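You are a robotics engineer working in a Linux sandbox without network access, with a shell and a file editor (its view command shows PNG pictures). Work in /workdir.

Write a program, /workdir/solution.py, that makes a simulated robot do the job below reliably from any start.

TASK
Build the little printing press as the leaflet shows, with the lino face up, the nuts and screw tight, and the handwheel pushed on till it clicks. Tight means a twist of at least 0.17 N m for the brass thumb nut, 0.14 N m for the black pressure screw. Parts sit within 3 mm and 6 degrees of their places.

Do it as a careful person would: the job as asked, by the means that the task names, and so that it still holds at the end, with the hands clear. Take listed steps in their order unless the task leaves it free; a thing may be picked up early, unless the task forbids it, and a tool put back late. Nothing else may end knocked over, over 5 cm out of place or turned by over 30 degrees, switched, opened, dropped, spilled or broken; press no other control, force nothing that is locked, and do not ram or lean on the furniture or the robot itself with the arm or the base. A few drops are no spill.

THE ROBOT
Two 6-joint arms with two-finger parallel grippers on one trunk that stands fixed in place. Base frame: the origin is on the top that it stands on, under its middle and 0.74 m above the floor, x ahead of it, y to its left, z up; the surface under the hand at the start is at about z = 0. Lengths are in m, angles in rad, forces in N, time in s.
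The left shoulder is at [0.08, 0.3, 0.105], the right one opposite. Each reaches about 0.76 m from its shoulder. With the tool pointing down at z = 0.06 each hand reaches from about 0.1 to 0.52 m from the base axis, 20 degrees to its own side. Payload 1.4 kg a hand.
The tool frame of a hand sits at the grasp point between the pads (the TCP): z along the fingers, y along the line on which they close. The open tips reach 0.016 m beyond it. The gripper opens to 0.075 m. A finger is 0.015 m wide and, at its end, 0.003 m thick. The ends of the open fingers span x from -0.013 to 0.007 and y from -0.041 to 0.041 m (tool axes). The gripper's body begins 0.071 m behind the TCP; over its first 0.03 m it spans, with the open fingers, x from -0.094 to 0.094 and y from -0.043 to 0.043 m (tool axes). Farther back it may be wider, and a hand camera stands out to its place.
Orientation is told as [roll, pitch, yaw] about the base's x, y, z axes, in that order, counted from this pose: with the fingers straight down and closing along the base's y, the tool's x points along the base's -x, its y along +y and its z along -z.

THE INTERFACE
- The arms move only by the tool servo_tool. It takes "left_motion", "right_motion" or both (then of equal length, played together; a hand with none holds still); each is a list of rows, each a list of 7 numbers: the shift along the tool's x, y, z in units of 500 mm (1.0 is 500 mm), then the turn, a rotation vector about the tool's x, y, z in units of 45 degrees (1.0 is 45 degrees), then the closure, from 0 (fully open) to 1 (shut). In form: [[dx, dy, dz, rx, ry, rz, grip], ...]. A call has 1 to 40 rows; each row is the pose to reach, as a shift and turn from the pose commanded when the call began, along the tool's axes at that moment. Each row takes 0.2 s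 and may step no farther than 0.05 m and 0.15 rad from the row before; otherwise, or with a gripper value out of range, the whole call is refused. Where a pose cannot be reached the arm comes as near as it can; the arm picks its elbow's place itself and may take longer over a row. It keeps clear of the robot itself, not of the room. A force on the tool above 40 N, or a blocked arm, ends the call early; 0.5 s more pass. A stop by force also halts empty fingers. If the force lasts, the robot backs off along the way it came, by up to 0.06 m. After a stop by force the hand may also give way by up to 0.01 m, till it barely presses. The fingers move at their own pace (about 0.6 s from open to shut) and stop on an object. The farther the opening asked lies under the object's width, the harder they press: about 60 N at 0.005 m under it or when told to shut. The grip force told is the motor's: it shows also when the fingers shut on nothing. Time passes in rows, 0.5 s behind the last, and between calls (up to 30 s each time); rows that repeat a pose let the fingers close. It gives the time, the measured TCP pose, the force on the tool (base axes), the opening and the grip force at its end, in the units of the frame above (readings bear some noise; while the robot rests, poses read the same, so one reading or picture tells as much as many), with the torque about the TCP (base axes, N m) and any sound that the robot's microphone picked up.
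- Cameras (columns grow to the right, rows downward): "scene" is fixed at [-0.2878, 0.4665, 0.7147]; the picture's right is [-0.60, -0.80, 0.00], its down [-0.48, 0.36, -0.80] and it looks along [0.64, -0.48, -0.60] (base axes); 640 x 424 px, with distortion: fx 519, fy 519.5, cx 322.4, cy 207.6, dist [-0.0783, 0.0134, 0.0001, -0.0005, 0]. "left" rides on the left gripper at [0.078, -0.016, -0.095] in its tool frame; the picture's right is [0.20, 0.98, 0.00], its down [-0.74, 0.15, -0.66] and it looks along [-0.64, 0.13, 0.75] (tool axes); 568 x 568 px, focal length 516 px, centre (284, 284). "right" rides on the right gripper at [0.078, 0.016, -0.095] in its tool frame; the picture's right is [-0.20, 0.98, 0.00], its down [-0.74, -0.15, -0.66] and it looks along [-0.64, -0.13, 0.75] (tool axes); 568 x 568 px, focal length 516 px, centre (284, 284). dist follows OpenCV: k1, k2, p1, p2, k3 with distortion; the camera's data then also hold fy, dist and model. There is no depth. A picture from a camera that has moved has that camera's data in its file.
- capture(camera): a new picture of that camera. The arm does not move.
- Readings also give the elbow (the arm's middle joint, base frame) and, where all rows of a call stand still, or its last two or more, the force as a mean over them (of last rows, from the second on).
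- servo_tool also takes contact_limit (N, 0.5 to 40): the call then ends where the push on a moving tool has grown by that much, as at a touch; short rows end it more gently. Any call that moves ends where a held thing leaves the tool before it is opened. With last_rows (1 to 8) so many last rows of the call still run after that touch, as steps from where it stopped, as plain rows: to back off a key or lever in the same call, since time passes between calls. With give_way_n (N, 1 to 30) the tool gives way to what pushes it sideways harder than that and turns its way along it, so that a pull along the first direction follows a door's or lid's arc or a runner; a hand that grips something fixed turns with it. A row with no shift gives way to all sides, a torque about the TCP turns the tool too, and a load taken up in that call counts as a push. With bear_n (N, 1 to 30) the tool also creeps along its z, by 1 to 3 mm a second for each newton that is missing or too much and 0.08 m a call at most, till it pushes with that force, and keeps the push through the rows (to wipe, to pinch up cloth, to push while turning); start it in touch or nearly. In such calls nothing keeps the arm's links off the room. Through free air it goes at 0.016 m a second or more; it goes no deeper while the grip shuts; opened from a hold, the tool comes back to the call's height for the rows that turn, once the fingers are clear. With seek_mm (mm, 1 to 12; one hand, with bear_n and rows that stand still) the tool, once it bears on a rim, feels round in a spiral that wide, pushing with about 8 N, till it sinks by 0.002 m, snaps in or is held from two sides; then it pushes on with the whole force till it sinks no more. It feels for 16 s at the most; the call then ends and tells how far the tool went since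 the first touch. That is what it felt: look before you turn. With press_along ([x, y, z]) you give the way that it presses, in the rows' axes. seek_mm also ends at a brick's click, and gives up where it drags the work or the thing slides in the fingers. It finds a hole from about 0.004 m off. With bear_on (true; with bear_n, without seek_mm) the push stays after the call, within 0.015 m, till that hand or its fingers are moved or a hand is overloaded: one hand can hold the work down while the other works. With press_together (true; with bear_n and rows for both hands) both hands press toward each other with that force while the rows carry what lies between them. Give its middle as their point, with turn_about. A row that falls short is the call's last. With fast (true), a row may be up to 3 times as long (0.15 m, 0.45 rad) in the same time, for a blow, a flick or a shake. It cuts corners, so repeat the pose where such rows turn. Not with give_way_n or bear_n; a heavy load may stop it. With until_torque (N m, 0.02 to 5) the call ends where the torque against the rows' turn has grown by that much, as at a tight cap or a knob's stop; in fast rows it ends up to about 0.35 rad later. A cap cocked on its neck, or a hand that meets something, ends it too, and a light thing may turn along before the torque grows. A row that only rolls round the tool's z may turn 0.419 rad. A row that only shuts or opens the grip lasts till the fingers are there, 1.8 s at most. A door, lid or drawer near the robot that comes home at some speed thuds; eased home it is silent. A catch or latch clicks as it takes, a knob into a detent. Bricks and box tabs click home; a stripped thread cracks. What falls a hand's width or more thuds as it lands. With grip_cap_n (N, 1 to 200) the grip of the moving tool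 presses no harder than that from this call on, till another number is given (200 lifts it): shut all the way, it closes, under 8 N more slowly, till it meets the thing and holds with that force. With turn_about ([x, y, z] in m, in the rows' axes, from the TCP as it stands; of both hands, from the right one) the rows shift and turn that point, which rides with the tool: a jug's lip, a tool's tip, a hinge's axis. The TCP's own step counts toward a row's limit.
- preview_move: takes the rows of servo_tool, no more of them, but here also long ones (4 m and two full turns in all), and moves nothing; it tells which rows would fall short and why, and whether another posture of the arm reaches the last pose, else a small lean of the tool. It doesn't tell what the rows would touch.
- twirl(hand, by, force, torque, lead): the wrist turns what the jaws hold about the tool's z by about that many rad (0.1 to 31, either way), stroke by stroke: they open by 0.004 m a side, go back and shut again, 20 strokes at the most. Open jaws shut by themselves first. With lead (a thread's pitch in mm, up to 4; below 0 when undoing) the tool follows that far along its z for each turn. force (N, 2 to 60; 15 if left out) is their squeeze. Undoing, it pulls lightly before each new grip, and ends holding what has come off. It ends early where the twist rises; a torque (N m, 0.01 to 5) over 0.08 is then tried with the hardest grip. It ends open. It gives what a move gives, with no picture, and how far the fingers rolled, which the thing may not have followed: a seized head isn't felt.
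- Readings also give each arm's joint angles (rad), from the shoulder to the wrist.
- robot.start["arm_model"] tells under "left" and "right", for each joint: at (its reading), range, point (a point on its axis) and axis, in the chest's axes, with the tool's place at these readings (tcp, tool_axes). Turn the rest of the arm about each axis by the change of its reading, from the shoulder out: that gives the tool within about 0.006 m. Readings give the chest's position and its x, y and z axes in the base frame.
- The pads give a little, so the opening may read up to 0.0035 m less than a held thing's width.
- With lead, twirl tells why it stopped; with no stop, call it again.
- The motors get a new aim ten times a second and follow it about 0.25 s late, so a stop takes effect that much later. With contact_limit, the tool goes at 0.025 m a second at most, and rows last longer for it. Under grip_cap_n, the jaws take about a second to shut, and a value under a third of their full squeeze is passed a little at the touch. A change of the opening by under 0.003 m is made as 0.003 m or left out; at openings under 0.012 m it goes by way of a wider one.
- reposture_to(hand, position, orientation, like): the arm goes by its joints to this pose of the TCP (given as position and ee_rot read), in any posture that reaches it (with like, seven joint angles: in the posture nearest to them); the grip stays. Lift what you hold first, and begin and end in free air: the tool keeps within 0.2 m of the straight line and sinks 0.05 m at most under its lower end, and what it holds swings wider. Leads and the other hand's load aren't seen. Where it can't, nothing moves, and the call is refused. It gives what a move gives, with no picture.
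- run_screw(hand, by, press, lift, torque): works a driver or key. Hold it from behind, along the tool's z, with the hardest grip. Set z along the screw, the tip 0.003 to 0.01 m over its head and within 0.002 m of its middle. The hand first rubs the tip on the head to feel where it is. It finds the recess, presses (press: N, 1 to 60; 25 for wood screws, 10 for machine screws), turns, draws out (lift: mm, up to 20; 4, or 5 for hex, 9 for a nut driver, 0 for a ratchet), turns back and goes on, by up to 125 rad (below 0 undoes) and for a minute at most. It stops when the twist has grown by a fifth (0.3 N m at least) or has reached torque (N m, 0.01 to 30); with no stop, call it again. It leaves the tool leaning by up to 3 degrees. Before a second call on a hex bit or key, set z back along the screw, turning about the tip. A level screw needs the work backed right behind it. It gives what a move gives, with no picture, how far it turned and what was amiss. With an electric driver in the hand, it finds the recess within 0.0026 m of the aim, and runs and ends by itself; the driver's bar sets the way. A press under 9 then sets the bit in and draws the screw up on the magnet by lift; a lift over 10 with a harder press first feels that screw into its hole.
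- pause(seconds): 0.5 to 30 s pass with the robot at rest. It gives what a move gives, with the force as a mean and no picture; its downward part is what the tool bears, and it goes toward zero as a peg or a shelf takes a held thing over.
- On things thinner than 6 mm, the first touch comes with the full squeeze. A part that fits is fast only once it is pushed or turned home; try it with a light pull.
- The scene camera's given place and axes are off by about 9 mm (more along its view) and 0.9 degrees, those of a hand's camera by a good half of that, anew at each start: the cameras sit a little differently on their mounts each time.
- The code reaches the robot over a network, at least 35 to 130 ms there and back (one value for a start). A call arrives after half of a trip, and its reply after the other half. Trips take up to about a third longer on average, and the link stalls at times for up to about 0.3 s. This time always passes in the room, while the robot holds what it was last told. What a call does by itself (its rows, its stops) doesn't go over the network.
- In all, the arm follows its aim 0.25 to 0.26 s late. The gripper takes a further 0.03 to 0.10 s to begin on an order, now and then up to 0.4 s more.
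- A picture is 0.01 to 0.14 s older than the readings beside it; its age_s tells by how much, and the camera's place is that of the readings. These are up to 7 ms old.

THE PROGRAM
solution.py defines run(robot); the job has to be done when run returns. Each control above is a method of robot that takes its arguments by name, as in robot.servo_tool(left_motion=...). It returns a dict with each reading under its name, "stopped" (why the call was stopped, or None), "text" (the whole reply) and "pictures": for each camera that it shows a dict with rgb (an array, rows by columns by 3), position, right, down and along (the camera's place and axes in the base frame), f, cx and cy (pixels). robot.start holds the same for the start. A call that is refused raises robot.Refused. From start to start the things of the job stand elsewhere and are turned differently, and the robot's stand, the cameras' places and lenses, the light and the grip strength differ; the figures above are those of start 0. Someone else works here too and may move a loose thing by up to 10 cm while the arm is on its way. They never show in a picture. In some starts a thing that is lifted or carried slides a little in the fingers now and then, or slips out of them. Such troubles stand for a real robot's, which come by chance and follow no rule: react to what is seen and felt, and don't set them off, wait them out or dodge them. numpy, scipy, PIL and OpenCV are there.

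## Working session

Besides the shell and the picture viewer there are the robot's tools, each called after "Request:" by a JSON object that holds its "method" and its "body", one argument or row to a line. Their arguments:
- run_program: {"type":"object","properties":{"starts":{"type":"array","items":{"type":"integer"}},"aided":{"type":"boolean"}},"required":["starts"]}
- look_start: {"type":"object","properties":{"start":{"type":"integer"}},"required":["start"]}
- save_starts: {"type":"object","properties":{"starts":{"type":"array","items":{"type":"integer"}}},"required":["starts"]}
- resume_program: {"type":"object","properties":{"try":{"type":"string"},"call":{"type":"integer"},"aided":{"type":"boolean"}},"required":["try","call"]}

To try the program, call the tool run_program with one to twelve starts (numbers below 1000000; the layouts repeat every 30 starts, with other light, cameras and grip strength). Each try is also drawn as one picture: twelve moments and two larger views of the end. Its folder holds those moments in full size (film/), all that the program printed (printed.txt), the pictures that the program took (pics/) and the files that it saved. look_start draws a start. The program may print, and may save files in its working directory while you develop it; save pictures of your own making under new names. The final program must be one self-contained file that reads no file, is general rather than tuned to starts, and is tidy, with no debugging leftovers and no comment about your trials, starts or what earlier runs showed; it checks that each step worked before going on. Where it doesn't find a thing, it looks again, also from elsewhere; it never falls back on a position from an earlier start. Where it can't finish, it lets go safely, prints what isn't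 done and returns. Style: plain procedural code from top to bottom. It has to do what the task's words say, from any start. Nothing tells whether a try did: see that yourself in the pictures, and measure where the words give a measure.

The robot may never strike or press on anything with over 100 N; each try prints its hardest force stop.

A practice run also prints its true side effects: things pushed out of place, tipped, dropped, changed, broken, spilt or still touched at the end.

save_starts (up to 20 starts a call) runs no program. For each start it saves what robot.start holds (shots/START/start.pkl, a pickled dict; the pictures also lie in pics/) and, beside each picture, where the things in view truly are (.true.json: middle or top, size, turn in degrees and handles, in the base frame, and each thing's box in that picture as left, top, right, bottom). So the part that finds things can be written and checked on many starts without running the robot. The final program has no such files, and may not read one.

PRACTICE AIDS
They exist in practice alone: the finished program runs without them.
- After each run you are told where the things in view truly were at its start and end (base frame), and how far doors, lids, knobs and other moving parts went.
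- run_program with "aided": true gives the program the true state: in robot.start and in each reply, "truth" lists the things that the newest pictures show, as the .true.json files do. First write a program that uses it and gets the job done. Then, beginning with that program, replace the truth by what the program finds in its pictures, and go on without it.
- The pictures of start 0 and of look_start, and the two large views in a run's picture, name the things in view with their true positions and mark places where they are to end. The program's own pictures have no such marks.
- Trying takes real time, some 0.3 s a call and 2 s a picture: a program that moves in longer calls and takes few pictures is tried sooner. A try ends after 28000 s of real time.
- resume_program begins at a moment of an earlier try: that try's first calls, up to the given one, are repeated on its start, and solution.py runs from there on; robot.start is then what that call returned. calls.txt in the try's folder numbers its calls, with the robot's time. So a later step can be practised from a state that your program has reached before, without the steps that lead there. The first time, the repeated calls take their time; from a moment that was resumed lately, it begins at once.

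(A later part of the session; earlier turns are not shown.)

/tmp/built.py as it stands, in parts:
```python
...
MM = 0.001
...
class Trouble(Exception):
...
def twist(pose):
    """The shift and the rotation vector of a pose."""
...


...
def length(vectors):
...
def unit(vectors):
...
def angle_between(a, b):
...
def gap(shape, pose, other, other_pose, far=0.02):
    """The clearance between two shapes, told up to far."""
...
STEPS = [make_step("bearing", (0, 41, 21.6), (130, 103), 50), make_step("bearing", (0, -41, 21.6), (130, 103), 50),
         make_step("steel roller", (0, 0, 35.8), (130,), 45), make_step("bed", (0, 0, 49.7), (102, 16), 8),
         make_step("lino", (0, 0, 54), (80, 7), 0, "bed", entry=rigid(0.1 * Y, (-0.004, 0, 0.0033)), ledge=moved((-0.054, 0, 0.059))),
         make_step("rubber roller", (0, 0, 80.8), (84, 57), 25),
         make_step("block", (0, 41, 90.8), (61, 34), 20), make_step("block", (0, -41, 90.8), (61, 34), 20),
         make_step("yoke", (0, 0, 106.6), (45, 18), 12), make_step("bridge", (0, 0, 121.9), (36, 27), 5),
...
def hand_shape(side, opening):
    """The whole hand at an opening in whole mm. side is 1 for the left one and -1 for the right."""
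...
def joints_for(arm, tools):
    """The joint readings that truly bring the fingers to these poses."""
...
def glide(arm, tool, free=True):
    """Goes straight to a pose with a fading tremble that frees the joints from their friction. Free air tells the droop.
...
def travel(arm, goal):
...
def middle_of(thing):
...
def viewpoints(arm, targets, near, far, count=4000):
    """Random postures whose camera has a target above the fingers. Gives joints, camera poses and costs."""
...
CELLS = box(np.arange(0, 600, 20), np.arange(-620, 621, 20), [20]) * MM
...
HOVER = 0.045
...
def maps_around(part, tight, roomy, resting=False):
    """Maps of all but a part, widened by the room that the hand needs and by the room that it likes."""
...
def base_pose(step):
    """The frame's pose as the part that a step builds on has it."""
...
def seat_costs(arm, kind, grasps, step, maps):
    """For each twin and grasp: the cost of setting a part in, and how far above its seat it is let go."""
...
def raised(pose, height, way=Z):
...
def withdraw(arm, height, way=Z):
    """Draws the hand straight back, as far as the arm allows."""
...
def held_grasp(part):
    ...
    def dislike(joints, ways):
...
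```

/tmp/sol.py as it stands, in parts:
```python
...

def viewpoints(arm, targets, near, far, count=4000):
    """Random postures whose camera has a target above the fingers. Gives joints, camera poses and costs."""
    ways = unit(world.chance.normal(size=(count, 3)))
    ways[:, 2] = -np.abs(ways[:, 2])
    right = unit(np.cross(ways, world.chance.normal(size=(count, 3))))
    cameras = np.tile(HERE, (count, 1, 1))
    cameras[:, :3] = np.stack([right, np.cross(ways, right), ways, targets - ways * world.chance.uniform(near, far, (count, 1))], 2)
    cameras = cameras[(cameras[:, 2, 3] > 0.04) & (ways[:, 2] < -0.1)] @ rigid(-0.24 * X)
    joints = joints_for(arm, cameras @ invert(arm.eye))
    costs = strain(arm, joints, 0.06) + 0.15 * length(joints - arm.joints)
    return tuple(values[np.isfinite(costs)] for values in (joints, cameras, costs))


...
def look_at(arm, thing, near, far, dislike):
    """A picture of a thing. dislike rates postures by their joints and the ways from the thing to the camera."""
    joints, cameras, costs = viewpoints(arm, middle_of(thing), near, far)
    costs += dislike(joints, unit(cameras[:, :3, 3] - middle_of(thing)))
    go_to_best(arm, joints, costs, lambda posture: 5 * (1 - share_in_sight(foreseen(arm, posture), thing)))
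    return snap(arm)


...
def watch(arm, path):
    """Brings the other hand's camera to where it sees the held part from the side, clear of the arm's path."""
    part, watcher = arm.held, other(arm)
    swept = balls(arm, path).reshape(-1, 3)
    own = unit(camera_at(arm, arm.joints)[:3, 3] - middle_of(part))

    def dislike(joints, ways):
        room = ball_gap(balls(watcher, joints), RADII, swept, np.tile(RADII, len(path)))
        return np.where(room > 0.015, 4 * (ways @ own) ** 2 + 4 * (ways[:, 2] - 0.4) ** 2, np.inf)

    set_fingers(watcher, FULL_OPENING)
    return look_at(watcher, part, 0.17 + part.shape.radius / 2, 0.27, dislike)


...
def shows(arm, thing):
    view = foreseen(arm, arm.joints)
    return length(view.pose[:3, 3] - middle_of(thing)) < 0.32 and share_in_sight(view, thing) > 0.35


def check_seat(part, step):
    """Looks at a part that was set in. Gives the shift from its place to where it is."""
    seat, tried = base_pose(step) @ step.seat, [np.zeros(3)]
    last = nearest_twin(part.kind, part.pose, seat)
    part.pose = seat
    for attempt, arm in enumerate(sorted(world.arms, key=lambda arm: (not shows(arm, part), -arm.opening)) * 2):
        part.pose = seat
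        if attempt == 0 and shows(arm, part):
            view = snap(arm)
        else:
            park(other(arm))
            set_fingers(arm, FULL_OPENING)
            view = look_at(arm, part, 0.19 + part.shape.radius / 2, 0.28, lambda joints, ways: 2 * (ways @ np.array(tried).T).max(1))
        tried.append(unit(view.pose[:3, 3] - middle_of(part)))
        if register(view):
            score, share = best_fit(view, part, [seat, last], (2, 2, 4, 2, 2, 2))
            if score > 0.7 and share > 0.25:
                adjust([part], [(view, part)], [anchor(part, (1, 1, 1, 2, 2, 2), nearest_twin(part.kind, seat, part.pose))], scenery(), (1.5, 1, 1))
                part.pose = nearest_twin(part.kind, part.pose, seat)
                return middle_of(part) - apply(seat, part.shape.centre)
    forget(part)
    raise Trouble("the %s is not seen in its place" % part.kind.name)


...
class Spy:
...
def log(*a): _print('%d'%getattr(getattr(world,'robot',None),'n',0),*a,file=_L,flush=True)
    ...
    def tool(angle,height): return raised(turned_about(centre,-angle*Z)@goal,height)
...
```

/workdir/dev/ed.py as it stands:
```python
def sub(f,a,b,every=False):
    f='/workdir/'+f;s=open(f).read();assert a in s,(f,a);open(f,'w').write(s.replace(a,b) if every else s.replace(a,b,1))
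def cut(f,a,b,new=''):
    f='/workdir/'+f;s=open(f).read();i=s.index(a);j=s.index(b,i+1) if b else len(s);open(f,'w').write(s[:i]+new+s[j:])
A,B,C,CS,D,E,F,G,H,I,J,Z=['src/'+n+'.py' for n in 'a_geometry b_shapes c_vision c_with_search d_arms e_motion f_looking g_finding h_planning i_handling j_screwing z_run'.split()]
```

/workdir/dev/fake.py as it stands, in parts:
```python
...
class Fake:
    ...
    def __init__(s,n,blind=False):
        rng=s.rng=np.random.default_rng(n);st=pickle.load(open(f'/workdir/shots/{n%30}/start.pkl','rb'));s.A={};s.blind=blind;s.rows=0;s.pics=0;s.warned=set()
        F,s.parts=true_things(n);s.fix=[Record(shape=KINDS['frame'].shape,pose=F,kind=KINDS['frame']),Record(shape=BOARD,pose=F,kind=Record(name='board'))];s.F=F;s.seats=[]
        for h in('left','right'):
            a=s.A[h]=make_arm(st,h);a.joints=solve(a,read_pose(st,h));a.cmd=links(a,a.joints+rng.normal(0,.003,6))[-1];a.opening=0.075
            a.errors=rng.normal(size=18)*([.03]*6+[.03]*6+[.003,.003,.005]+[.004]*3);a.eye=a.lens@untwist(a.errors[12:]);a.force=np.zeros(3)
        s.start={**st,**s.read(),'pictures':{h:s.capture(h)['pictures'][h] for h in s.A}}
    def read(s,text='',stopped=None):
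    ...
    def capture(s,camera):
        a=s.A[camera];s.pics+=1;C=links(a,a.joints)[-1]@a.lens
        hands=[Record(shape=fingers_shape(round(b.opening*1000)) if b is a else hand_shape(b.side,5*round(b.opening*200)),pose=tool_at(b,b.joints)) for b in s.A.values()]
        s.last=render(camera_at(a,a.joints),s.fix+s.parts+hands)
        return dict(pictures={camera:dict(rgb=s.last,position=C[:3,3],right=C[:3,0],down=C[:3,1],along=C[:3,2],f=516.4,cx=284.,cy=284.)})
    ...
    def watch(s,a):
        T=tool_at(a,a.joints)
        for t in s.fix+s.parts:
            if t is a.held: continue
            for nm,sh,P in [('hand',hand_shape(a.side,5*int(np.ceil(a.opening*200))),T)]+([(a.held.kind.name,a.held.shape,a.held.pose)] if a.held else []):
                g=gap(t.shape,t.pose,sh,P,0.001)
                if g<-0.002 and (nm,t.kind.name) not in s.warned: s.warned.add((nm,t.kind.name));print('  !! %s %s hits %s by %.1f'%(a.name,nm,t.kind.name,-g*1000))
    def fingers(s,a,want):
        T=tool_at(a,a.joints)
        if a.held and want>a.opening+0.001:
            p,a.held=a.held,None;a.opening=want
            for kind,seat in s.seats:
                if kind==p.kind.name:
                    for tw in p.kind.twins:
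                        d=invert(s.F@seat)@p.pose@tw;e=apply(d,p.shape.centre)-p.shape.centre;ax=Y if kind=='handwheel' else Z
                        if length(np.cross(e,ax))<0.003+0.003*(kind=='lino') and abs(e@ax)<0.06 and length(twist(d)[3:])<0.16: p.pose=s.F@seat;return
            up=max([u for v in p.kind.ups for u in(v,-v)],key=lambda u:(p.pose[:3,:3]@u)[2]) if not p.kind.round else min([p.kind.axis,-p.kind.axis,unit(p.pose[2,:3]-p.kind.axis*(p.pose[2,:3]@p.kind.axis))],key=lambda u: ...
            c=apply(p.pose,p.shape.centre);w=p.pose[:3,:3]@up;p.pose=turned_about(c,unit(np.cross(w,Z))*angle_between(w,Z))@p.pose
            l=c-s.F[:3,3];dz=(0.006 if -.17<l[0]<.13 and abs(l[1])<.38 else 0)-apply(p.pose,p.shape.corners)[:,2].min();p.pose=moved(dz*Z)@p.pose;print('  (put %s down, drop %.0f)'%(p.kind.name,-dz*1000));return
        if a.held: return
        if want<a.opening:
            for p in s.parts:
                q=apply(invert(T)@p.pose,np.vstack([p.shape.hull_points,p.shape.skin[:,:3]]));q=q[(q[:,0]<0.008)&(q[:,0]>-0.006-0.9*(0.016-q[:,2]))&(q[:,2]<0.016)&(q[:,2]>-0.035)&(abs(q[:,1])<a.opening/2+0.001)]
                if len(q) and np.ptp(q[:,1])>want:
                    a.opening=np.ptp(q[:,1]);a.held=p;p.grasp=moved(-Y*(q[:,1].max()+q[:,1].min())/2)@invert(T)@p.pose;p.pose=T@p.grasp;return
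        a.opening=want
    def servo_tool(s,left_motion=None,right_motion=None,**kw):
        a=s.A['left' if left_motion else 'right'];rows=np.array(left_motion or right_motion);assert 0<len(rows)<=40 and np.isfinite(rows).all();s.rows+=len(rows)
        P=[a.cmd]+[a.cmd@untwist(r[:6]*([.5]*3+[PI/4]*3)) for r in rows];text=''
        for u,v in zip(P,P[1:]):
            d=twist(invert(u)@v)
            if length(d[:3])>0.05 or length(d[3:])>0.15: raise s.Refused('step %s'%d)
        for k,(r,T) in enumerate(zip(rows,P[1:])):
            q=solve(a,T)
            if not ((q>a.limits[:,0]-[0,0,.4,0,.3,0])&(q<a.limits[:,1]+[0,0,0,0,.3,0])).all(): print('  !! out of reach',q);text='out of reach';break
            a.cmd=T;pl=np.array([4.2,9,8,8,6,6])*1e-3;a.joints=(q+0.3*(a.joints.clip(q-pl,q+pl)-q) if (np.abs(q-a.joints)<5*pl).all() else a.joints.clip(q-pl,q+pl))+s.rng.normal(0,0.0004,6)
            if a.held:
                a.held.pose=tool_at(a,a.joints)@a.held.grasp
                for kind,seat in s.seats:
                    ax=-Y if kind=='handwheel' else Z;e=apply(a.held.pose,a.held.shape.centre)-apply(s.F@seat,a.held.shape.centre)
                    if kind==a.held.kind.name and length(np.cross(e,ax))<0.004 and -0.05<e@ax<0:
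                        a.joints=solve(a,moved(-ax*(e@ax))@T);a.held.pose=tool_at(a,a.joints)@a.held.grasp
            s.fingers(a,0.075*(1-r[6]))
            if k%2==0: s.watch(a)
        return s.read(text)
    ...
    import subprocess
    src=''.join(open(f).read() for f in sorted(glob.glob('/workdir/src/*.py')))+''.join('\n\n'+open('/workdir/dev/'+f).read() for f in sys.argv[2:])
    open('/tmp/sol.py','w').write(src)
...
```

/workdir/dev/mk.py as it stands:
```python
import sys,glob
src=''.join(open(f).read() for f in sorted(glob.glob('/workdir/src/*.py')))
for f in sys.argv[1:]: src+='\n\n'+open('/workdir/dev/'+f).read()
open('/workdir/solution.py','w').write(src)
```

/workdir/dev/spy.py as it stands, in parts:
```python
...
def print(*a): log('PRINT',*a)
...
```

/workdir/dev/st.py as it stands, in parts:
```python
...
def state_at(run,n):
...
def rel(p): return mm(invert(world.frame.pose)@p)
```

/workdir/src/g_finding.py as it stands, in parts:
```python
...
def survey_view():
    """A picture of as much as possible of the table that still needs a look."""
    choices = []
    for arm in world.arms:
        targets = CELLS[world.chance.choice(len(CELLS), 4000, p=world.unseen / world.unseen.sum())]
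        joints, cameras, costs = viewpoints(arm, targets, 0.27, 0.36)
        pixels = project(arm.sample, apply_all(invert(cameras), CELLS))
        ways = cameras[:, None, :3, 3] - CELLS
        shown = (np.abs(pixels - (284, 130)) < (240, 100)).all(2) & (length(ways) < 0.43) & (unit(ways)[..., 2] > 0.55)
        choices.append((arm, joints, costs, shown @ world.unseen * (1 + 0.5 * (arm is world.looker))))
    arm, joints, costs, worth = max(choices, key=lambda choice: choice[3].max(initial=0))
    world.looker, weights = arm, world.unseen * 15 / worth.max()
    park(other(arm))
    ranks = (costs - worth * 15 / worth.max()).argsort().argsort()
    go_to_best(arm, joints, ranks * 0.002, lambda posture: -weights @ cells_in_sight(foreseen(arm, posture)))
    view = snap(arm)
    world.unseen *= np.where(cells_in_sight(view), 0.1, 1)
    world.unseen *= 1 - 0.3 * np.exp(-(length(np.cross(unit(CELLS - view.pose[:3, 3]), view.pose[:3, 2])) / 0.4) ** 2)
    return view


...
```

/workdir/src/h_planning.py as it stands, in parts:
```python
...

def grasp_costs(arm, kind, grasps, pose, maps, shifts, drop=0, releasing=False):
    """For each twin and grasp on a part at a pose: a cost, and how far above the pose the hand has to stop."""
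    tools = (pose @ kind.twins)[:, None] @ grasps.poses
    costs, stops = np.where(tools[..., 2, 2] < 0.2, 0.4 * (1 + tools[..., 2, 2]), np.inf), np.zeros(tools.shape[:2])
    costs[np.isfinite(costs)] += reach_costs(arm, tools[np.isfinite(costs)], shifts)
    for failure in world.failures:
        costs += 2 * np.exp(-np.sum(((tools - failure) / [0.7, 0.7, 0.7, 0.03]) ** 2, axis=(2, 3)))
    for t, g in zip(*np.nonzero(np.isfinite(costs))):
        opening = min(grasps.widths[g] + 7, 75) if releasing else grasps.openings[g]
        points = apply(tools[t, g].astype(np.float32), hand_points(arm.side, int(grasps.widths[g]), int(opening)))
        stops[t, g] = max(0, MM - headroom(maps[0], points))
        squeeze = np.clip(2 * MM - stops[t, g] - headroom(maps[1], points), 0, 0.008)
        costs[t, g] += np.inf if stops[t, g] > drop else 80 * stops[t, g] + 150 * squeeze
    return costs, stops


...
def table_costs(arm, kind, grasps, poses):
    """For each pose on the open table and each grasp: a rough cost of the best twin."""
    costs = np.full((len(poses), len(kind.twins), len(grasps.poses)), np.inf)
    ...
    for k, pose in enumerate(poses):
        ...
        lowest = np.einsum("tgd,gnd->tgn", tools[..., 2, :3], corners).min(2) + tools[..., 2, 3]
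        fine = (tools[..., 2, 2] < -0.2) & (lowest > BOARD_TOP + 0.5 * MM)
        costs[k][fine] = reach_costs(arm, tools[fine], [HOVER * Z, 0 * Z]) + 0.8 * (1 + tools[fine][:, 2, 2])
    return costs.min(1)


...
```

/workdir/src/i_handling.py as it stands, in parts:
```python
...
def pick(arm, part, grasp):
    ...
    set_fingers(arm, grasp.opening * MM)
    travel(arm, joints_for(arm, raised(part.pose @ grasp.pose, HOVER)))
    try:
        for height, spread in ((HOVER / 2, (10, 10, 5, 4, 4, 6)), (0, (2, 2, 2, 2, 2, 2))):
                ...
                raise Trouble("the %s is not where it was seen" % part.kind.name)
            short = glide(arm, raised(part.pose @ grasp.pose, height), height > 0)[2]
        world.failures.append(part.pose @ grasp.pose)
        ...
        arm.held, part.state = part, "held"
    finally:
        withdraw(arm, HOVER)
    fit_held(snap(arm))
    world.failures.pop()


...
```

View /workdir/pics/a.png

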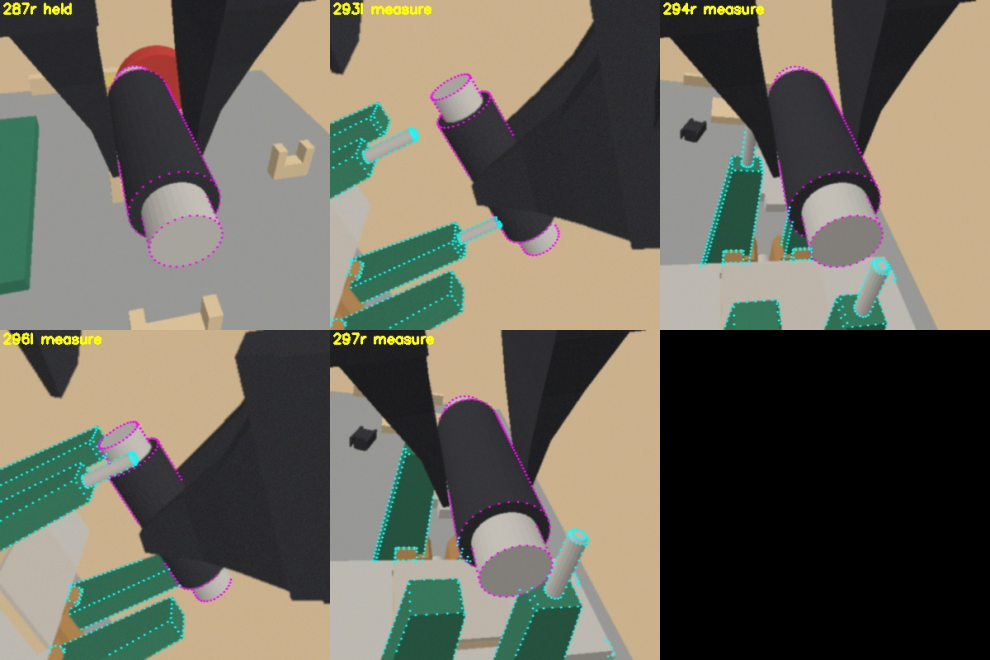

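```bash
cd /workdir/dev; cat > /tmp/e1.py <<'EOF'
import sys; sys.path.insert(0,'/workdir/dev')
from ed import *
sub('dev/fake.py',"and length(twist(d)[3:])<0.16:","and (angle_between(d[:3,:3]@p.kind.axis,p.kind.axis) if p.kind.round else length(twist(d)[3:]))<0.16:")
sub('dev/fake.py',"print('  !! %s %s hits %s by %.1f'%(a.name,nm,t.kind.name,-g*1000))","print('  !! %d %s %s hits %s by %.1f'%(s.calls,a.name,nm,t.kind.name,-g*1000))")
sub('dev/fake.py',"s.pics+=1;","s.pics+=1;s.calls+=1;");sub('dev/fake.py',"s.rows+=len(rows)","s.rows+=len(rows);s.calls+=1");sub('dev/fake.py',"s.rows=0;","s.rows=0;s.calls=-2;")
sub(F,"count=4000):","count=8000):");sub(G,"world.chance.choice(len(CELLS), 4000,","world.chance.choice(len(CELLS), 4000,");sub(G,"viewpoints(arm, targets, 0.27, 0.36)","viewpoints(arm, targets, 0.27, 0.36, len(targets))")
sub(F,"""    costs += dislike(joints, unit(cameras[:, :3, 3] - middle_of(thing)))
""","""    ways = cameras[:, :3, 3] - middle_of(thing)
    costs += dislike(joints, unit(ways)) + 5 * length(ways)
""")
sub(I,"0.17 + part.shape.radius / 2, 0.27, dislike","0.19 + part.shape.radius / 2, 0.37, dislike")
sub(I,"< 0.32 and share_in_sight","< 0.4 and share_in_sight")
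sub(I,"0.19 + part.shape.radius / 2, 0.28, lambda","0.19 + part.shape.radius / 2, 0.33, lambda")
EOF
python /tmp/e1.py; export OMP_NUM_THREADS=1 OPENBLAS_NUM_THREADS=1; echo "STOP=3" > stop3.py; cd /tmp/w;  timeout 400 python /workdir/dev/fake.py 24 spy.py x4.py stop3.py;  grep -av glide log.txt | awk '$1>=120' | cut -c1-120 | grep -a -A12 "plan steel"; cd /workdir; python dev/mk.py spy.py x4.py
```

```text
== start 24
  !! 96 right hand hits frame by 2.5
  !! 97 right bearing hits frame by 2.8
  !! 170 right hand hits steel roller by 7.1
real 80 s cpu 79 s calls 176
rows 1423 pictures 56
144 plan steel roller right cost 3.6 w 28 [  -4.4  -14.2    7.6 -109.5  105.7  -21.8] 0
145 fingers 40 -> 40.0
147 refit True 0.91/0.68/1.00 [-119.9 -193.1   20.6    0.1   17.9   -0.1]
149 refit True 0.91/0.77/1.00 [-120.  -193.2   20.7   -0.    17.9   -0.1]
150   press [0.7 0.4 0.5] F [0. 0. 0.]
151 fingers 0 -> 28.1
153 held 0.76 [  -4.5  -14.1    7.8 -109.3  106.   -21.6]
159 measure 0.97/0.64:0.97 0.94/0.86:0.94 [  0.5  -0.5 166.3  -0.1 -30.    0. ] grasp [ -4.5 -14.2   7.9]
162 measure 0.97/0.64:0.97 0.93/0.86:0.94 [  0.2  -0.1 166.1   0.1 -30.   -0.1] grasp [ -4.5 -14.2   7.9]
163   press [ 0.  -0.2 -0.2] F [0. 0. 0.]
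167 advance short -3.5 F [0. 0. 0.]
168   press [ 0.4  1.9 -0.1] F [0. 0. 0.]
170 fingers 35 -> 35.0
```

```bash
cd /workdir/dev; cat > /tmp/d1.py <<'EOF'
import sys; sys.path.insert(0,'/workdir/dev')
from st import *
v=state_at('/tmp/w',162);arm=v.arm;part=arm.held;step=STEPS[2]
costs, stops = seat_costs(arm, part.kind, held_grasp(part), step, maps_around(part, 1, 4));tw=part.kind.twins[costs.argmin()];st=stops.ravel()[costs.argmin()]
print(costs.ravel().round(1),stops.ravel()*1000)
T=raised(base_pose(step)@step.seat@tw,st)@part.grasp;print(rel(T),T[:3,2],T[:3,1])
print(gap(part.shape,base_pose(step)@step.seat,hand_shape(arm.side,35),T))
EOF
python /tmp/d1.py
```

```text
[inf 3.9 inf inf inf inf inf inf inf inf inf inf inf inf inf inf inf inf inf inf inf 4.  3.3 4.8] [45.981 31.301  0.     0.     0.     0.     0.     0.     0.     0.     0.     0.     0.     0.     0.     0.     0.     0.     0.     0.     0.    37.66  30.733 42.33 ]
[ -7.9 -14.2  71.1 -92.1  85.8 -45.3] [ 0.858  0.129 -0.498] [-0.502  0.004 -0.865]
-0.0038575569352024205
```

```bash
cd /workdir/dev; cat > /tmp/e1.py <<'EOF'
import sys; sys.path.insert(0,'/workdir/dev')
from ed import *
sub(H,'''    costs, stops = np.where(tools[..., 2, 2] < 0.2, 0.4 * (1 + tools[..., 2, 2]), np.inf), np.zeros(tools.shape[:2])
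''','''    slants, stops = np.abs(tools[..., :3, 1] @ unit(shifts[0])), np.zeros(tools.shape[:2])
    costs = np.where((tools[..., 2, 2] < 0.2) & (slants < (0.2 if releasing else 0.6)), 0.4 * (1 + tools[..., 2, 2]) + 2 * slants, np.inf)
''')
sub(H,'''        stops[t, g] = max(0, MM''','''        if slants[t, g] > 0.1:
            points = np.vstack([points, points + 0.02 * way_out(tools[t, g])])
        stops[t, g] = max(0, MM''')
sub(H,'''def grasp_costs(''','''def way_out(tool):
    """The steepest way up along the faces that the fingers close on."""
    return unit(Z - tool[2, 1] * tool[:3, 1])


def grasp_costs(''')
sub(H,"fine = (tools[..., 2, 2] < -0.2) &","fine = (tools[..., 2, 2] < -0.2) & (np.abs(tools[..., 2, 1]) < 0.2) &")
sub(I,'''    travel(arm, joints_for(arm, raised(part.pose @ grasp.pose, HOVER)))
''','''    way = way_out(part.pose @ grasp.pose)
    travel(arm, joints_for(arm, raised(part.pose @ grasp.pose, HOVER, way)))
''')
sub(I,"short = glide(arm, raised(part.pose @ grasp.pose, height), height > 0)[2]","short = glide(arm, raised(part.pose @ grasp.pose, height, way), height > 0) @ way")
sub(I,'''    finally:
        withdraw(arm, HOVER)
''','''    finally:
        withdraw(arm, HOVER, Z if arm.held else way)
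''')
EOF
python /tmp/e1.py; export OMP_NUM_THREADS=1 OPENBLAS_NUM_THREADS=1; (python p9.py 0,6,9 > /tmp/a.txt &); python p9.py 17,19,24;sleep 5; cat /tmp/a.txt
```

```text
17 [38.  2.] R3/45/8 R3/38/7 L5/30/32 L3/30/0 LL4/62/0 L2/30/0 L2/22/0 L2/30/0 L2/23/0 R1/38/0 R3/60/0 R3/30/0 L3/53/0 R1/49/0 45s
19 [38. -3.] LL3/45/8 R3/38/7 R5/15/0! L3/30/0 RR4/62/0 R2/23/0 L2/30/0 RR2/22/0 L2/38/0 R1/38/0 R4/30/0 R3/30/0 LL3/53/0 R1/21/0 51s
24 [38. -3.] R3/38/14 R3/30/9 R5/15/0! L3/30/0 LR4/62/0 R2/23/0 L2/30/0 R3/45/2 L2/38/0 R1/23/0 R3/30/0 R3/30/0 L3/53/0 R1/21/0 30s
0 [ 38. -13.] L5/52/13 R3/38/7 R6/30/0! R4/45/0 LL4/32/0 R2/23/0 R3/22/0 R3/15/2 L2/45/0 R2/38/0 R5/38/0 R3/23/0 L5/90/0 R0/31/0 48s
6 [33. -8.] L3/45/8 RRR3/38/7 R5/15/0! L4/38/0 RL3/32/0 R2/23/0 L2/30/0 R2/22/0 L2/38/0 R1/23/0 R3/30/0 R3/23/0 R6/60/0 R0/17/0 43s
9 [33.  2.] R3/45/8 L3/30/3 L5/30/32 LR3/38/0 LR3/32/0 L1/30/0 L2/22/0 L2/30/0 L2/15/0 R1/30/0 R3/30/0 R3/30/0 L3/60/0 R1/37/0 36s
```

```bash
cd /workdir; python dev/mk.py spy.py x4.py; python -c "import ast;ast.parse(open('solution.py').read())"
```

```text
(no output)
```

Request:
{"method": "run_program", "body": {
  "starts": [24,2,17,7],
  "aided": true
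}}

```text
start 24: the program ran to its end; ended at 965 s after 444 calls; force stops 0; side effects: steel roller is still touched; picture: runs/020_start24/film.png
truly, at the start (base frame, m): bronze fork bearing middle [0.214, -0.019, 0.024], turned 51.0 degrees; black pressure block middle [0.508, 0.18, 0.014], turned 9.0 degrees; bronze fork bearing middle [0.276, 0.06, 0.024], turned 25.0 degrees; black pressure block middle [0.508, 0.109, 0.014], turned -65.0 degrees; steel roller middle [0.26, -0.237, 0.026], turned 150.0 degrees; press bed middle [0.39, 0.27, 0.021], turned -90.0 degrees; lino block middle [0.257, 0.295, 0.013], turned 22.0 degrees; black rubber roller middle [0.35, -0.225, 0.026], turned 172.0 degrees; steel yoke middle [0.4, 0.135, 0.021], turned -90.0 degrees; green bridge plate middle [0.472, -0.206, 0.022], turned -179.0 degrees; brass thumb nut middle [0.39, -0.382, 0.013], turned -68.0 degrees; brass thumb nut middle [0.468, -0.408, 0.013], turned 98.0 degrees; black pressure screw middle [0.309, 0.14, 0.021], turned -157.0 degrees; red handwheel middle [0.326, -0.342, 0.034], turned -180.0 degrees; press frame middle [0.38, -0.03, 0.079], turned -90.0 degrees; press parts board middle [0.36, -0.03, 0.015], turned -90.0 degrees
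truly, at the end (base frame, m): bronze fork bearing middle [0.38, 0.012, 0.046], turned 90.0 degrees; black pressure block middle [0.508, 0.18, 0.014], turned 9.0 degrees; bronze fork bearing middle [0.38, -0.071, 0.046], turned -90.0 degrees; black pressure block middle [0.508, 0.109, 0.014], turned -65.0 degrees; steel roller middle [0.381, -0.042, 0.06], turned -37.0 degrees; press bed middle [0.39, 0.27, 0.021], turned -90.0 degrees; lino block middle [0.257, 0.295, 0.013], turned 22.0 degrees; black rubber roller middle [0.35, -0.225, 0.026], turned -179.0 degrees; steel yoke middle [0.4, 0.135, 0.021], turned -90.0 degrees; green bridge plate middle [0.472, -0.206, 0.021], turned -179.0 degrees; brass thumb nut middle [0.39, -0.382, 0.013], turned -68.0 degrees; brass thumb nut middle [0.468, -0.408, 0.013], turned 97.0 degrees; black pressure screw middle [0.309, 0.141, 0.021], turned -156.0 degrees; red handwheel middle [0.326, -0.342, 0.034], turned -180.0 degrees; press frame middle [0.38, -0.03, 0.079], turned -90.0 degrees; press parts board middle [0.36, -0.03, 0.015], turned -90.0 degrees
real 1235 s cpu 138 s calls 444

start 2: the program ran to its end; ended at 2291 s after 983 calls; force stops 0; side effects: none; picture: runs/020_start2/film.png
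truly, at the start (base frame, m): bronze fork bearing middle [0.198, 0.091, 0.018], turned 169.0 degrees; black pressure block middle [0.323, 0.212, 0.014], turned -17.0 degrees; bronze fork bearing middle [0.255, -0.035, 0.024], turned 109.0 degrees; black pressure block middle [0.452, 0.075, 0.014], turned -96.0 degrees; steel roller middle [0.26, -0.237, 0.026], turned 149.0 degrees; press bed middle [0.39, 0.27, 0.021], turned -90.0 degrees; lino block middle [0.199, 0.234, 0.011], turned -56.0 degrees; black rubber roller middle [0.35, -0.225, 0.026], turned 170.0 degrees; steel yoke middle [0.4, 0.135, 0.021], turned -90.0 degrees; green bridge plate middle [0.432, -0.269, 0.021], turned 90.0 degrees; brass thumb nut middle [0.356, -0.387, 0.013], turned 161.0 degrees; brass thumb nut middle [0.525, -0.388, 0.007], turned 13.0 degrees; black pressure screw middle [0.466, 0.159, 0.021], turned -169.0 degrees; red handwheel middle [0.326, -0.342, 0.034], turned -180.0 degrees; press frame middle [0.38, -0.03, 0.079], turned -90.0 degrees; press parts board middle [0.36, -0.03, 0.015], turned -90.0 degrees
truly, at the end (base frame, m): bronze fork bearing middle [0.381, 0.012, 0.046], turned 90.0 degrees; bronze fork bearing middle [0.381, -0.07, 0.046], turned 90.0 degrees; black pressure block middle [0.452, 0.075, 0.014], turned -96.0 degrees; steel roller middle [0.381, -0.041, 0.042], turned 158.0 degrees; press bed middle [0.381, -0.029, 0.061], turned -90.0 degrees; lino block middle [0.141, 0.272, 0.007], turned -74.0 degrees; black rubber roller middle [0.265, 0.132, 0.02], turned -31.0 degrees; steel yoke middle [0.4, 0.135, 0.021], turned -90.0 degrees; green bridge plate middle [0.432, -0.269, 0.021], turned 90.0 degrees; brass thumb nut middle [0.356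, -0.387, 0.013], turned 161.0 degrees; brass thumb nut middle [0.525, -0.388, 0.007], turned 13.0 degrees; black pressure screw middle [0.466, 0.159, 0.021], turned -169.0 degrees; red handwheel middle [0.326, -0.342, 0.034], turned -180.0 degrees; press parts board middle [0.36, -0.03, 0.015], turned -90.0 degrees; press frame middle [0.381, -0.029, 0.079], turned -90.0 degrees; folded red t-shirt middle [0.3, -0.565, 0.031], turned -89.0 degrees
real 2711 s cpu 369 s calls 983

start 17: the program ran to its end; ended at 249 s after 81 calls; force stops 0; side effects: none; picture: runs/020_start17/film.png
truly, at the start (base frame, m): bronze fork bearing middle [0.223, 0.11, 0.024], turned -79.0 degrees; black pressure block middle [0.469, 0.242, 0.014], turned -81.0 degrees; bronze fork bearing middle [0.135, 0.198, 0.018], turned 34.0 degrees; black pressure block middle [0.472, -0.074, 0.014], turned 81.0 degrees; steel roller middle [0.26, -0.187, 0.026], turned 149.0 degrees; press bed middle [0.39, 0.32, 0.021], turned -90.0 degrees; lino block middle [0.248, 0.025, 0.013], turned 122.0 degrees; black rubber roller middle [0.35, -0.175, 0.026], turned 173.0 degrees; steel yoke middle [0.4, 0.185, 0.021], turned -90.0 degrees; green bridge plate middle [0.43, -0.125, 0.019], turned -1.0 degrees; brass thumb nut middle [0.516, -0.337, 0.01], turned -60.0 degrees; brass thumb nut middle [0.401, -0.316, 0.013], turned 81.0 degrees; black pressure screw middle [0.315, 0.196, 0.021], turned -140.0 degrees; red handwheel middle [0.326, -0.292, 0.034], turned -180.0 degrees; folded red t-shirt middle [0.3, -0.515, 0.031], turned -89.0 degrees; folded red t-shirt middle [0.31, -0.511, 0.01], turned -91.0 degrees
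truly, at the end (base frame, m): bronze fork bearing middle [0.223, 0.11, 0.024], turned -79.0 degrees; black pressure block middle [0.469, 0.242, 0.014], turned -81.0 degrees; bronze fork bearing middle [0.109, 0.187, 0.009], turned 19.0 degrees; black pressure block middle [0.472, -0.074, 0.014], turned 81.0 degrees; steel roller middle [0.26, -0.187, 0.026], turned 149.0 degrees; press bed middle [0.39, 0.32, 0.021], turned -90.0 degrees; lino block middle [0.248, 0.025, 0.013], turned 122.0 degrees; black rubber roller middle [0.35, -0.175, 0.026], turned 173.0 degrees; steel yoke middle [0.4, 0.185, 0.021], turned -90.0 degrees; green bridge plate middle [0.43, -0.125, 0.019], turned -1.0 degrees; brass thumb nut middle [0.516, -0.337, 0.01], turned -60.0 degrees; brass thumb nut middle [0.401, -0.316, 0.013], turned 81.0 degrees; black pressure screw middle [0.315, 0.196, 0.021], turned -140.0 degrees; red handwheel middle [0.326, -0.292, 0.034], turned -180.0 degrees; press parts board middle [0.36, 0.02, 0.015], turned -90.0 degrees; press frame middle [0.38, 0.02, 0.079], turned -90.0 degrees
real 271 s cpu 74 s calls 81

start 7: the program ran to its end; ended at 730 s after 308 calls; force stops 0; side effects: steel roller is still touched; picture: runs/020_start7/film.png
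truly, at the start (base frame, m): bronze fork bearing middle [0.254, 0.158, 0.024], turned 93.0 degrees; black pressure block middle [0.38, 0.337, 0.014], turned 165.0 degrees; bronze fork bearing middle [0.2, 0.057, 0.024], turned 19.0 degrees; black pressure block middle [0.304, 0.07, 0.014], turned 124.0 degrees; steel roller middle [0.21, -0.237, 0.026], turned 156.0 degrees; press bed middle [0.34, 0.27, 0.021], turned -90.0 degrees; black rubber roller middle [0.3, -0.225, 0.026], turned 176.0 degrees; steel yoke middle [0.35, 0.135, 0.021], turned -90.0 degrees; green bridge plate middle [0.404, -0.148, 0.013], turned 8.0 degrees; brass thumb nut middle [0.455, -0.351, 0.013], turned -178.0 degrees; brass thumb nut middle [0.398, -0.389, 0.013], turned 95.0 degrees; black pressure screw middle [0.258, 0.2, 0.021], turned 98.0 degrees; red handwheel middle [0.276, -0.342, 0.034], turned -180.0 degrees; press frame middle [0.33, -0.03, 0.079], turned -90.0 degrees; blue postcard pack middle [0.612, -0.46, 0.011], turned -93.0 degrees; press parts board middle [0.31, -0.03, 0.015], turned -90.0 degrees
truly, at the end (base frame, m): bronze fork bearing middle [0.33, 0.011, 0.046], turned 89.0 degrees; bronze fork bearing middle [0.33, -0.071, 0.046], turned -90.0 degrees; black pressure block middle [0.304, 0.07, 0.014], turned 124.0 degrees; steel roller middle [0.329, -0.043, 0.065], turned -11.0 degrees; press bed middle [0.34, 0.27, 0.021], turned -90.0 degrees; black rubber roller middle [0.3, -0.225, 0.026], turned -179.0 degrees; steel yoke middle [0.35, 0.135, 0.021], turned -90.0 degrees; green bridge plate middle [0.404, -0.148, 0.013], turned 8.0 degrees; brass thumb nut middle [0.455, -0.351, 0.013], turned -178.0 degrees; brass thumb nut middle [0.398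, -0.389, 0.013], turned 95.0 degrees; black pressure screw middle [0.257, 0.2, 0.021], turned 15.0 degrees; red handwheel middle [0.276, -0.342, 0.034], turned -180.0 degrees; press frame middle [0.33, -0.03, 0.079], turned -90.0 degrees; press parts board middle [0.31, -0.03, 0.015], turned -90.0 degrees; press leaflet middle [0.577, 0.002, 0.133], turned -91.0 degrees; blue relief ink can middle [0.512, 0.63, 0.027], turned -90.0 degrees
real 1058 s cpu 130 s calls 308
```

```bash
cd /workdir; cat > dev/lg <<'EOF'
#!/bin/bash
# lg RUN:START lo hi [pattern]
d=$(ls -d /workdir/runs/${1/:/_start} | head -1)
awk -v a=${2:-0} -v b=${3:-99999} '$1+0>=a && $1+0<=b' $d/log.txt | grep -aE "${4:-.}" | sed -E 's/ +/ /g; s/\[ /[/g; s/ \]/]/g; s/([0-9])\.([] ])/\1\2/g' | cut -c1-${W:-150}
EOF
chmod +x dev/lg; dev/lg 020:17 60; echo; dev/lg 020:24 0 999 "PRINT|plan|checkp|STOP|SOUND|seat"; echo;  dev/lg 020:7 0 999 "PRINT|plan|checkp|STOP|SOUND|seat"; echo; dev/lg 020:2 0 999 "PRINT|plan|checkp|STOP|SOUND|seat"
```

```text
67 checkpoint survey sim 210 real 238
67 bed 1.54 [11.6 302.7 15.4]
67 yoke 1.43 [20.4 167.3 11.3]
67 steel roller 1.35 [-125.3 -209.2 17.9]
67 rubber roller 1.41 [-33.3 -193 22.8]
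67 lino 1.47 [-133.2 3.4 8.9]
67 bearing 1.38 [-157 89.7 19.6]
67 screw 1.40 [-65 176.8 13]
67 bearing 1.39 [-245.1 182.5 12.1]
67 block 1.30 [85.8 -96.4 14.3]
67 bridge 1.46 [45.8 -145.1 11.5]
67 nut 1.36 [13.2 -334.5 6.3]
67 block 1.35 [88.1 224.1 4.2]
67 handwheel 1.37 [-59.7 -314 26.8]
67 nut 1.18 [126.9 -361.1 10.3]
70 examine bearing 1.38 0.96/1.00/0.86 [-248.3 177.8 -4.7 0.5 0.4 123.1]
70 plan bearing right cost 3.4 w 18 [-7.1 -0 34.7 0 135 -0] 0
72 fingers 30 -> 29.7
75 refit True 0.86/0.86/0.99 [-248.4 179.7 -4.6 0 -0.2 123.9]
76 glide [0.2 0.7 0.9]
77 refit True 0.89/1.00/1.00 [-248.1 180.3 -4.2 -1.1 0.1 121.3]
78 press [1 0.9 -0] F [-0.5 -2.2 0]
79 fingers 0 -> 17.5
80 PRINT the bearing slipped out of the fingers
81 STOPPED stopped in row 1 (right hand): the held thing left the tool; the commanded pose is now the measured one
81 PRINT the right arm was stopped on its way

33 checkpoint cal sim 72 real 74
65 checkpoint survey sim 194 real 219
67 plan bearing left cost 3.4 w 18 [13.3 -0 35.5 170.4 -0 -57.9] 0
103 seat bearing [0.3 -0.2 1] 0.97/0.83/0.91 [0.4 40.9 22.6 0.4 -0.3 -0.3]
103 checkpoint s0 sim 282 real 330
107 plan bearing right cost 2.7 w 18 [-1.9 0 30.2 -0 150 -0] 0
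140 seat bearing [-0.1 0.4 0.3] 0.75/0.84/0.65 [-0.2 -40.6 21.9 0.1 0.3 -0.5]
140 checkpoint s1 sim 370 real 445
143 plan steel roller right cost 6.7 w 28 [0 10.1 1.2 -110.4 110.4 29.6] 0
219 PRINT the steel roller does not go in
229 plan steel roller right cost 8.9 w 28 [-0 10.6 10.8 -110.4 110.4 29.6] 0
350 PRINT the steel roller does not go in
360 plan steel roller left cost 7.2 w 28 [0.1 -10 3.7 110.4 110.4 -29.6] 0
393 seat steel roller [0.2 0.5 0] 0.82/0.68/0.70 [-0.5 0.4 36.5 2.7 -0 3]
408 seat steel roller [0.1 0.8 0.1] 0.84/0.68/0.77 [-0.4 0.8 36.3 1.6 -0 2]
423 seat steel roller [-0.1 -0.4 -0.1] 0.72/0.72/0.67 [-0.4 -0.4 36.2 2.2 0 1.2]
435 plan steel roller right cost 6.3 w 10 [-0 -78.9 8.5 -100.8 100.8 41.8] 0
444 PRINT the right arm finds no free way
444 PRINT the right arm finds no free way

33 checkpoint cal sim 80 real 83
66 checkpoint survey sim 204 real 232
68 plan bearing left cost 3.3 w 18 [-13.3 0 35.5 0 142.5 -0] 0
99 seat bearing [0.2 -0.5 0.9] 0.91/0.91/0.85 [0.3 40.5 22.5 0.2 -0.3 -0.3]
99 checkpoint s0 sim 279 real 339
102 plan bearing right cost 2.6 w 18 [-2 0 30 -0 142.5 0] 0
185 PRINT the bearing does not go in
195 plan bearing left cost 4.4 w 18 [-11.7 0 36.7 170.4 -0 57.9] 0
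228 seat bearing [-0.1 0.4 0.7] 0.75/0.37/0.99 [-0.3 -40.5 22.3 0.3 0.7 -0.4]
228 checkpoint s1 sim 552 real 813
232 plan steel roller left cost 5.4 w 28 [0 -10.1 1.2 110.4 110.4 -29.6] 0
282 seat steel roller [-0.2 0.9 0.2] 0.73/0.67/0.64 [-0.9 0.9 36.5 2.3 0 3]
297 seat steel roller [0.6 0.4 -0.6] 0.58/0.72/0.68 [0.2 0.4 35.9 3 0 2]
297 PRINT the fingertips do not get at the steel roller
299 plan steel roller right cost 6.1 w 10 [0 -73.1 12.4 -114.9 -114.9 -22.9] 0
308 PRINT the right arm finds no free way
308 PRINT the right arm finds no free way

32 checkpoint cal sim 75 real 77
61 checkpoint survey sim 182 real 207
63 plan bearing right cost 3.3 w 18 [-7.1 0 34.7 0 135 0] 0
139 PRINT the bearing does not go in
150 plan bearing left cost 5.0 w 18 [-12.4 0 36.3 0 150 -0] 0
187 seat bearing [0.4 -0.3 0.1] 0.62/0.78/0.71 [0.8 40.6 21.7 -0.2 -1.4 -0.2]
187 checkpoint s0 sim 454 real 626
189 plan bearing right cost 2.6 w 18 [-2 0 30 0 142.5 0] 0
197 STOPPED stopped in row 5 (right hand): the held thing left the tool; the commanded pose is now the measured one
197 PRINT the bearing slipped out of the fingers
203 plan bearing right cost 4.5 w 18 [-1.9 0 30.2 -0 150 0] 0
243 seat bearing [0 0.7 1.1] 0.90/0.88/0.95 [0 -40.3 22.7 0.1 0 0.5]
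243 checkpoint s1 sim 577 real 789
247 plan steel roller right cost 5.2 w 10 [3.2 -66.1 12 -111.4 -105.7 -7.3] 0
365 PRINT the steel roller does not go in
378 plan steel roller right cost 5.7 w 10 [-0 -69.1 5.7 -100.8 100.8 41.8] 0
450 seat steel roller [-0.3 1.1 1.2] 0.82/0.47/0.66 [-0.8 1.1 37.5 2.1 -0 2]
468 seat steel roller [0.7 0.1 0.1] 0.75/0.55/0.53 [0.7 0.1 35.8 -0.6 0 -0.1]
468 checkpoint s2 sim 1037 real 1373
470 plan bed left cost 3.9 w 58 [-54.7 0 16.7 0 142.5 -0] 0
500 seat bed [0.4 -0.1 1.2] 0.77/0.63/0.87 [0.4 -0.1 50.9 0.5 0.1 -0.4]
500 checkpoint s3 sim 1108 real 1434
503 plan lino right cost 7.6 w 44 [-5.4 0 19.3 0 150 -0] 12
509 PRINT the lino is not where it was seen
521 plan lino right cost 12.5 w 54 [-0 -6.3 18.5 -105.7 105.7 35.9] 12
525 PRINT the right arm was stopped on its way
529 plan lino right cost 14.6 w 54 [-0 -6.3 18.5 -105.7 105.7 35.9] 12
533 PRINT the right arm was stopped on its way
535 PRINT the left arm finds no place to look from
537 plan lino right cost 16.6 w 54 [0 -6.3 18.5 -105.7 105.7 35.9] 12
541 PRINT the right arm was stopped on its way
545 plan lino right cost 18.5 w 54 [-0 -6.3 18.5 -105.7 105.7 35.9] 12
549 PRINT the right arm was stopped on its way
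553 plan lino right cost 20.5 w 54 [0 -6.3 18.5 -105.7 105.7 35.9] 12
557 PRINT the right arm was stopped on its way
560 PRINT the left arm was stopped on its way
561 PRINT the left arm was stopped on its way
562 PRINT the left arm was stopped on its way
562 PRINT the left arm finds no place to look from
564 plan lino right cost 22.5 w 54 [0 -6.3 18.5 -105.7 105.7 35.9] 12
568 PRINT the right arm was stopped on its way
570 PRINT the left arm finds no place to look from
572 plan lino right cost 24.5 w 54 [0 -15.4 19.3 -110.4 110.4 29.6] 12
576 PRINT the right arm was stopped on its way
580 plan lino right cost 26.5 w 54 [-0 -6.3 18.5 -105.7 105.7 35.9] 12
584 PRINT the right arm was stopped on its way
588 plan lino right cost 28.5 w 54 [-0 -15.4 19.3 -110.4 110.4 29.6] 12
592 PRINT the right arm was stopped on its way
592 PRINT the lino could not be fitted
592 checkpoint s4 sim 1459 real 1702
594 plan rubber roller right cost 3.6 w 28 [-0.4 6.3 1.4 -111.4 105.7 7.3] 0
667 PRINT the rubber roller does not go in
679 plan rubber roller left cost 2.6 w 28 [0 -10.6 7.3 110.4 110.4 -29.6] 0
762 PRINT the rubber roller does not go in
772 plan rubber roller right cost 4.0 w 28 [0 10.6 7.3 -110.4 110.4 29.6] 0
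800 seat rubber roller [-2.8 -2.2 -4.5] 0.82/0.37/0.87 [-2.7 -2.2 76.3 0.7 -0 1.9]
800 PRINT the fingertips do not get at the rubber roller
803 plan rubber roller left cost 11.0 w 28 [4.4 -2.2 7.6 111 -114.9 -37.7] 12
824 plan rubber roller right cost 4.0 w 28 [3.6 10.6 6.3 110.2 -127.3 -63.6] 0
851 seat rubber roller [-2.1 -2 -4.7] 0.86/0.48/0.97 [-2 -2 76.1 -0.2 -0 -1]
851 PRINT the fingertips do not get at the rubber roller
854 plan rubber roller left cost 13.1 w 28 [4.4 -10.2 7.6 111 -114.9 -37.7] 12
875 plan rubber roller left cost 4.9 w 28 [-0 -10.6 7.3 110.4 110.4 -29.6] 0
917 seat rubber roller [-2.6 1.8 -4.5] 0.63/0.62/0.92 [-2.6 1.8 76.3 -1.8 0 -0.9]
917 PRINT the fingertips do not get at the rubber roller
920 plan rubber roller right cost 5.8 w 28 [-5.4 8.6 9.3 -104.8 90.7 0] 0
955 seat rubber roller [-2.1 -1.8 -5] 0.84/0.48/0.97 [-2.1 -1.8 75.8 -0.3 -0 -1]
955 PRINT the fingertips do not get at the rubber roller
958 plan rubber roller right cost 6.4 w 28 [-5.4 8.6 9.3 -104.8 90.7 0] 0
962 PRINT the rubber roller is not where it was seen
964 plan rubber roller left cost 17.4 w 28 [4.4 -2.2 7.6 111 -114.9 -37.7] 12
983 PRINT the rubber roller could not be fitted
```

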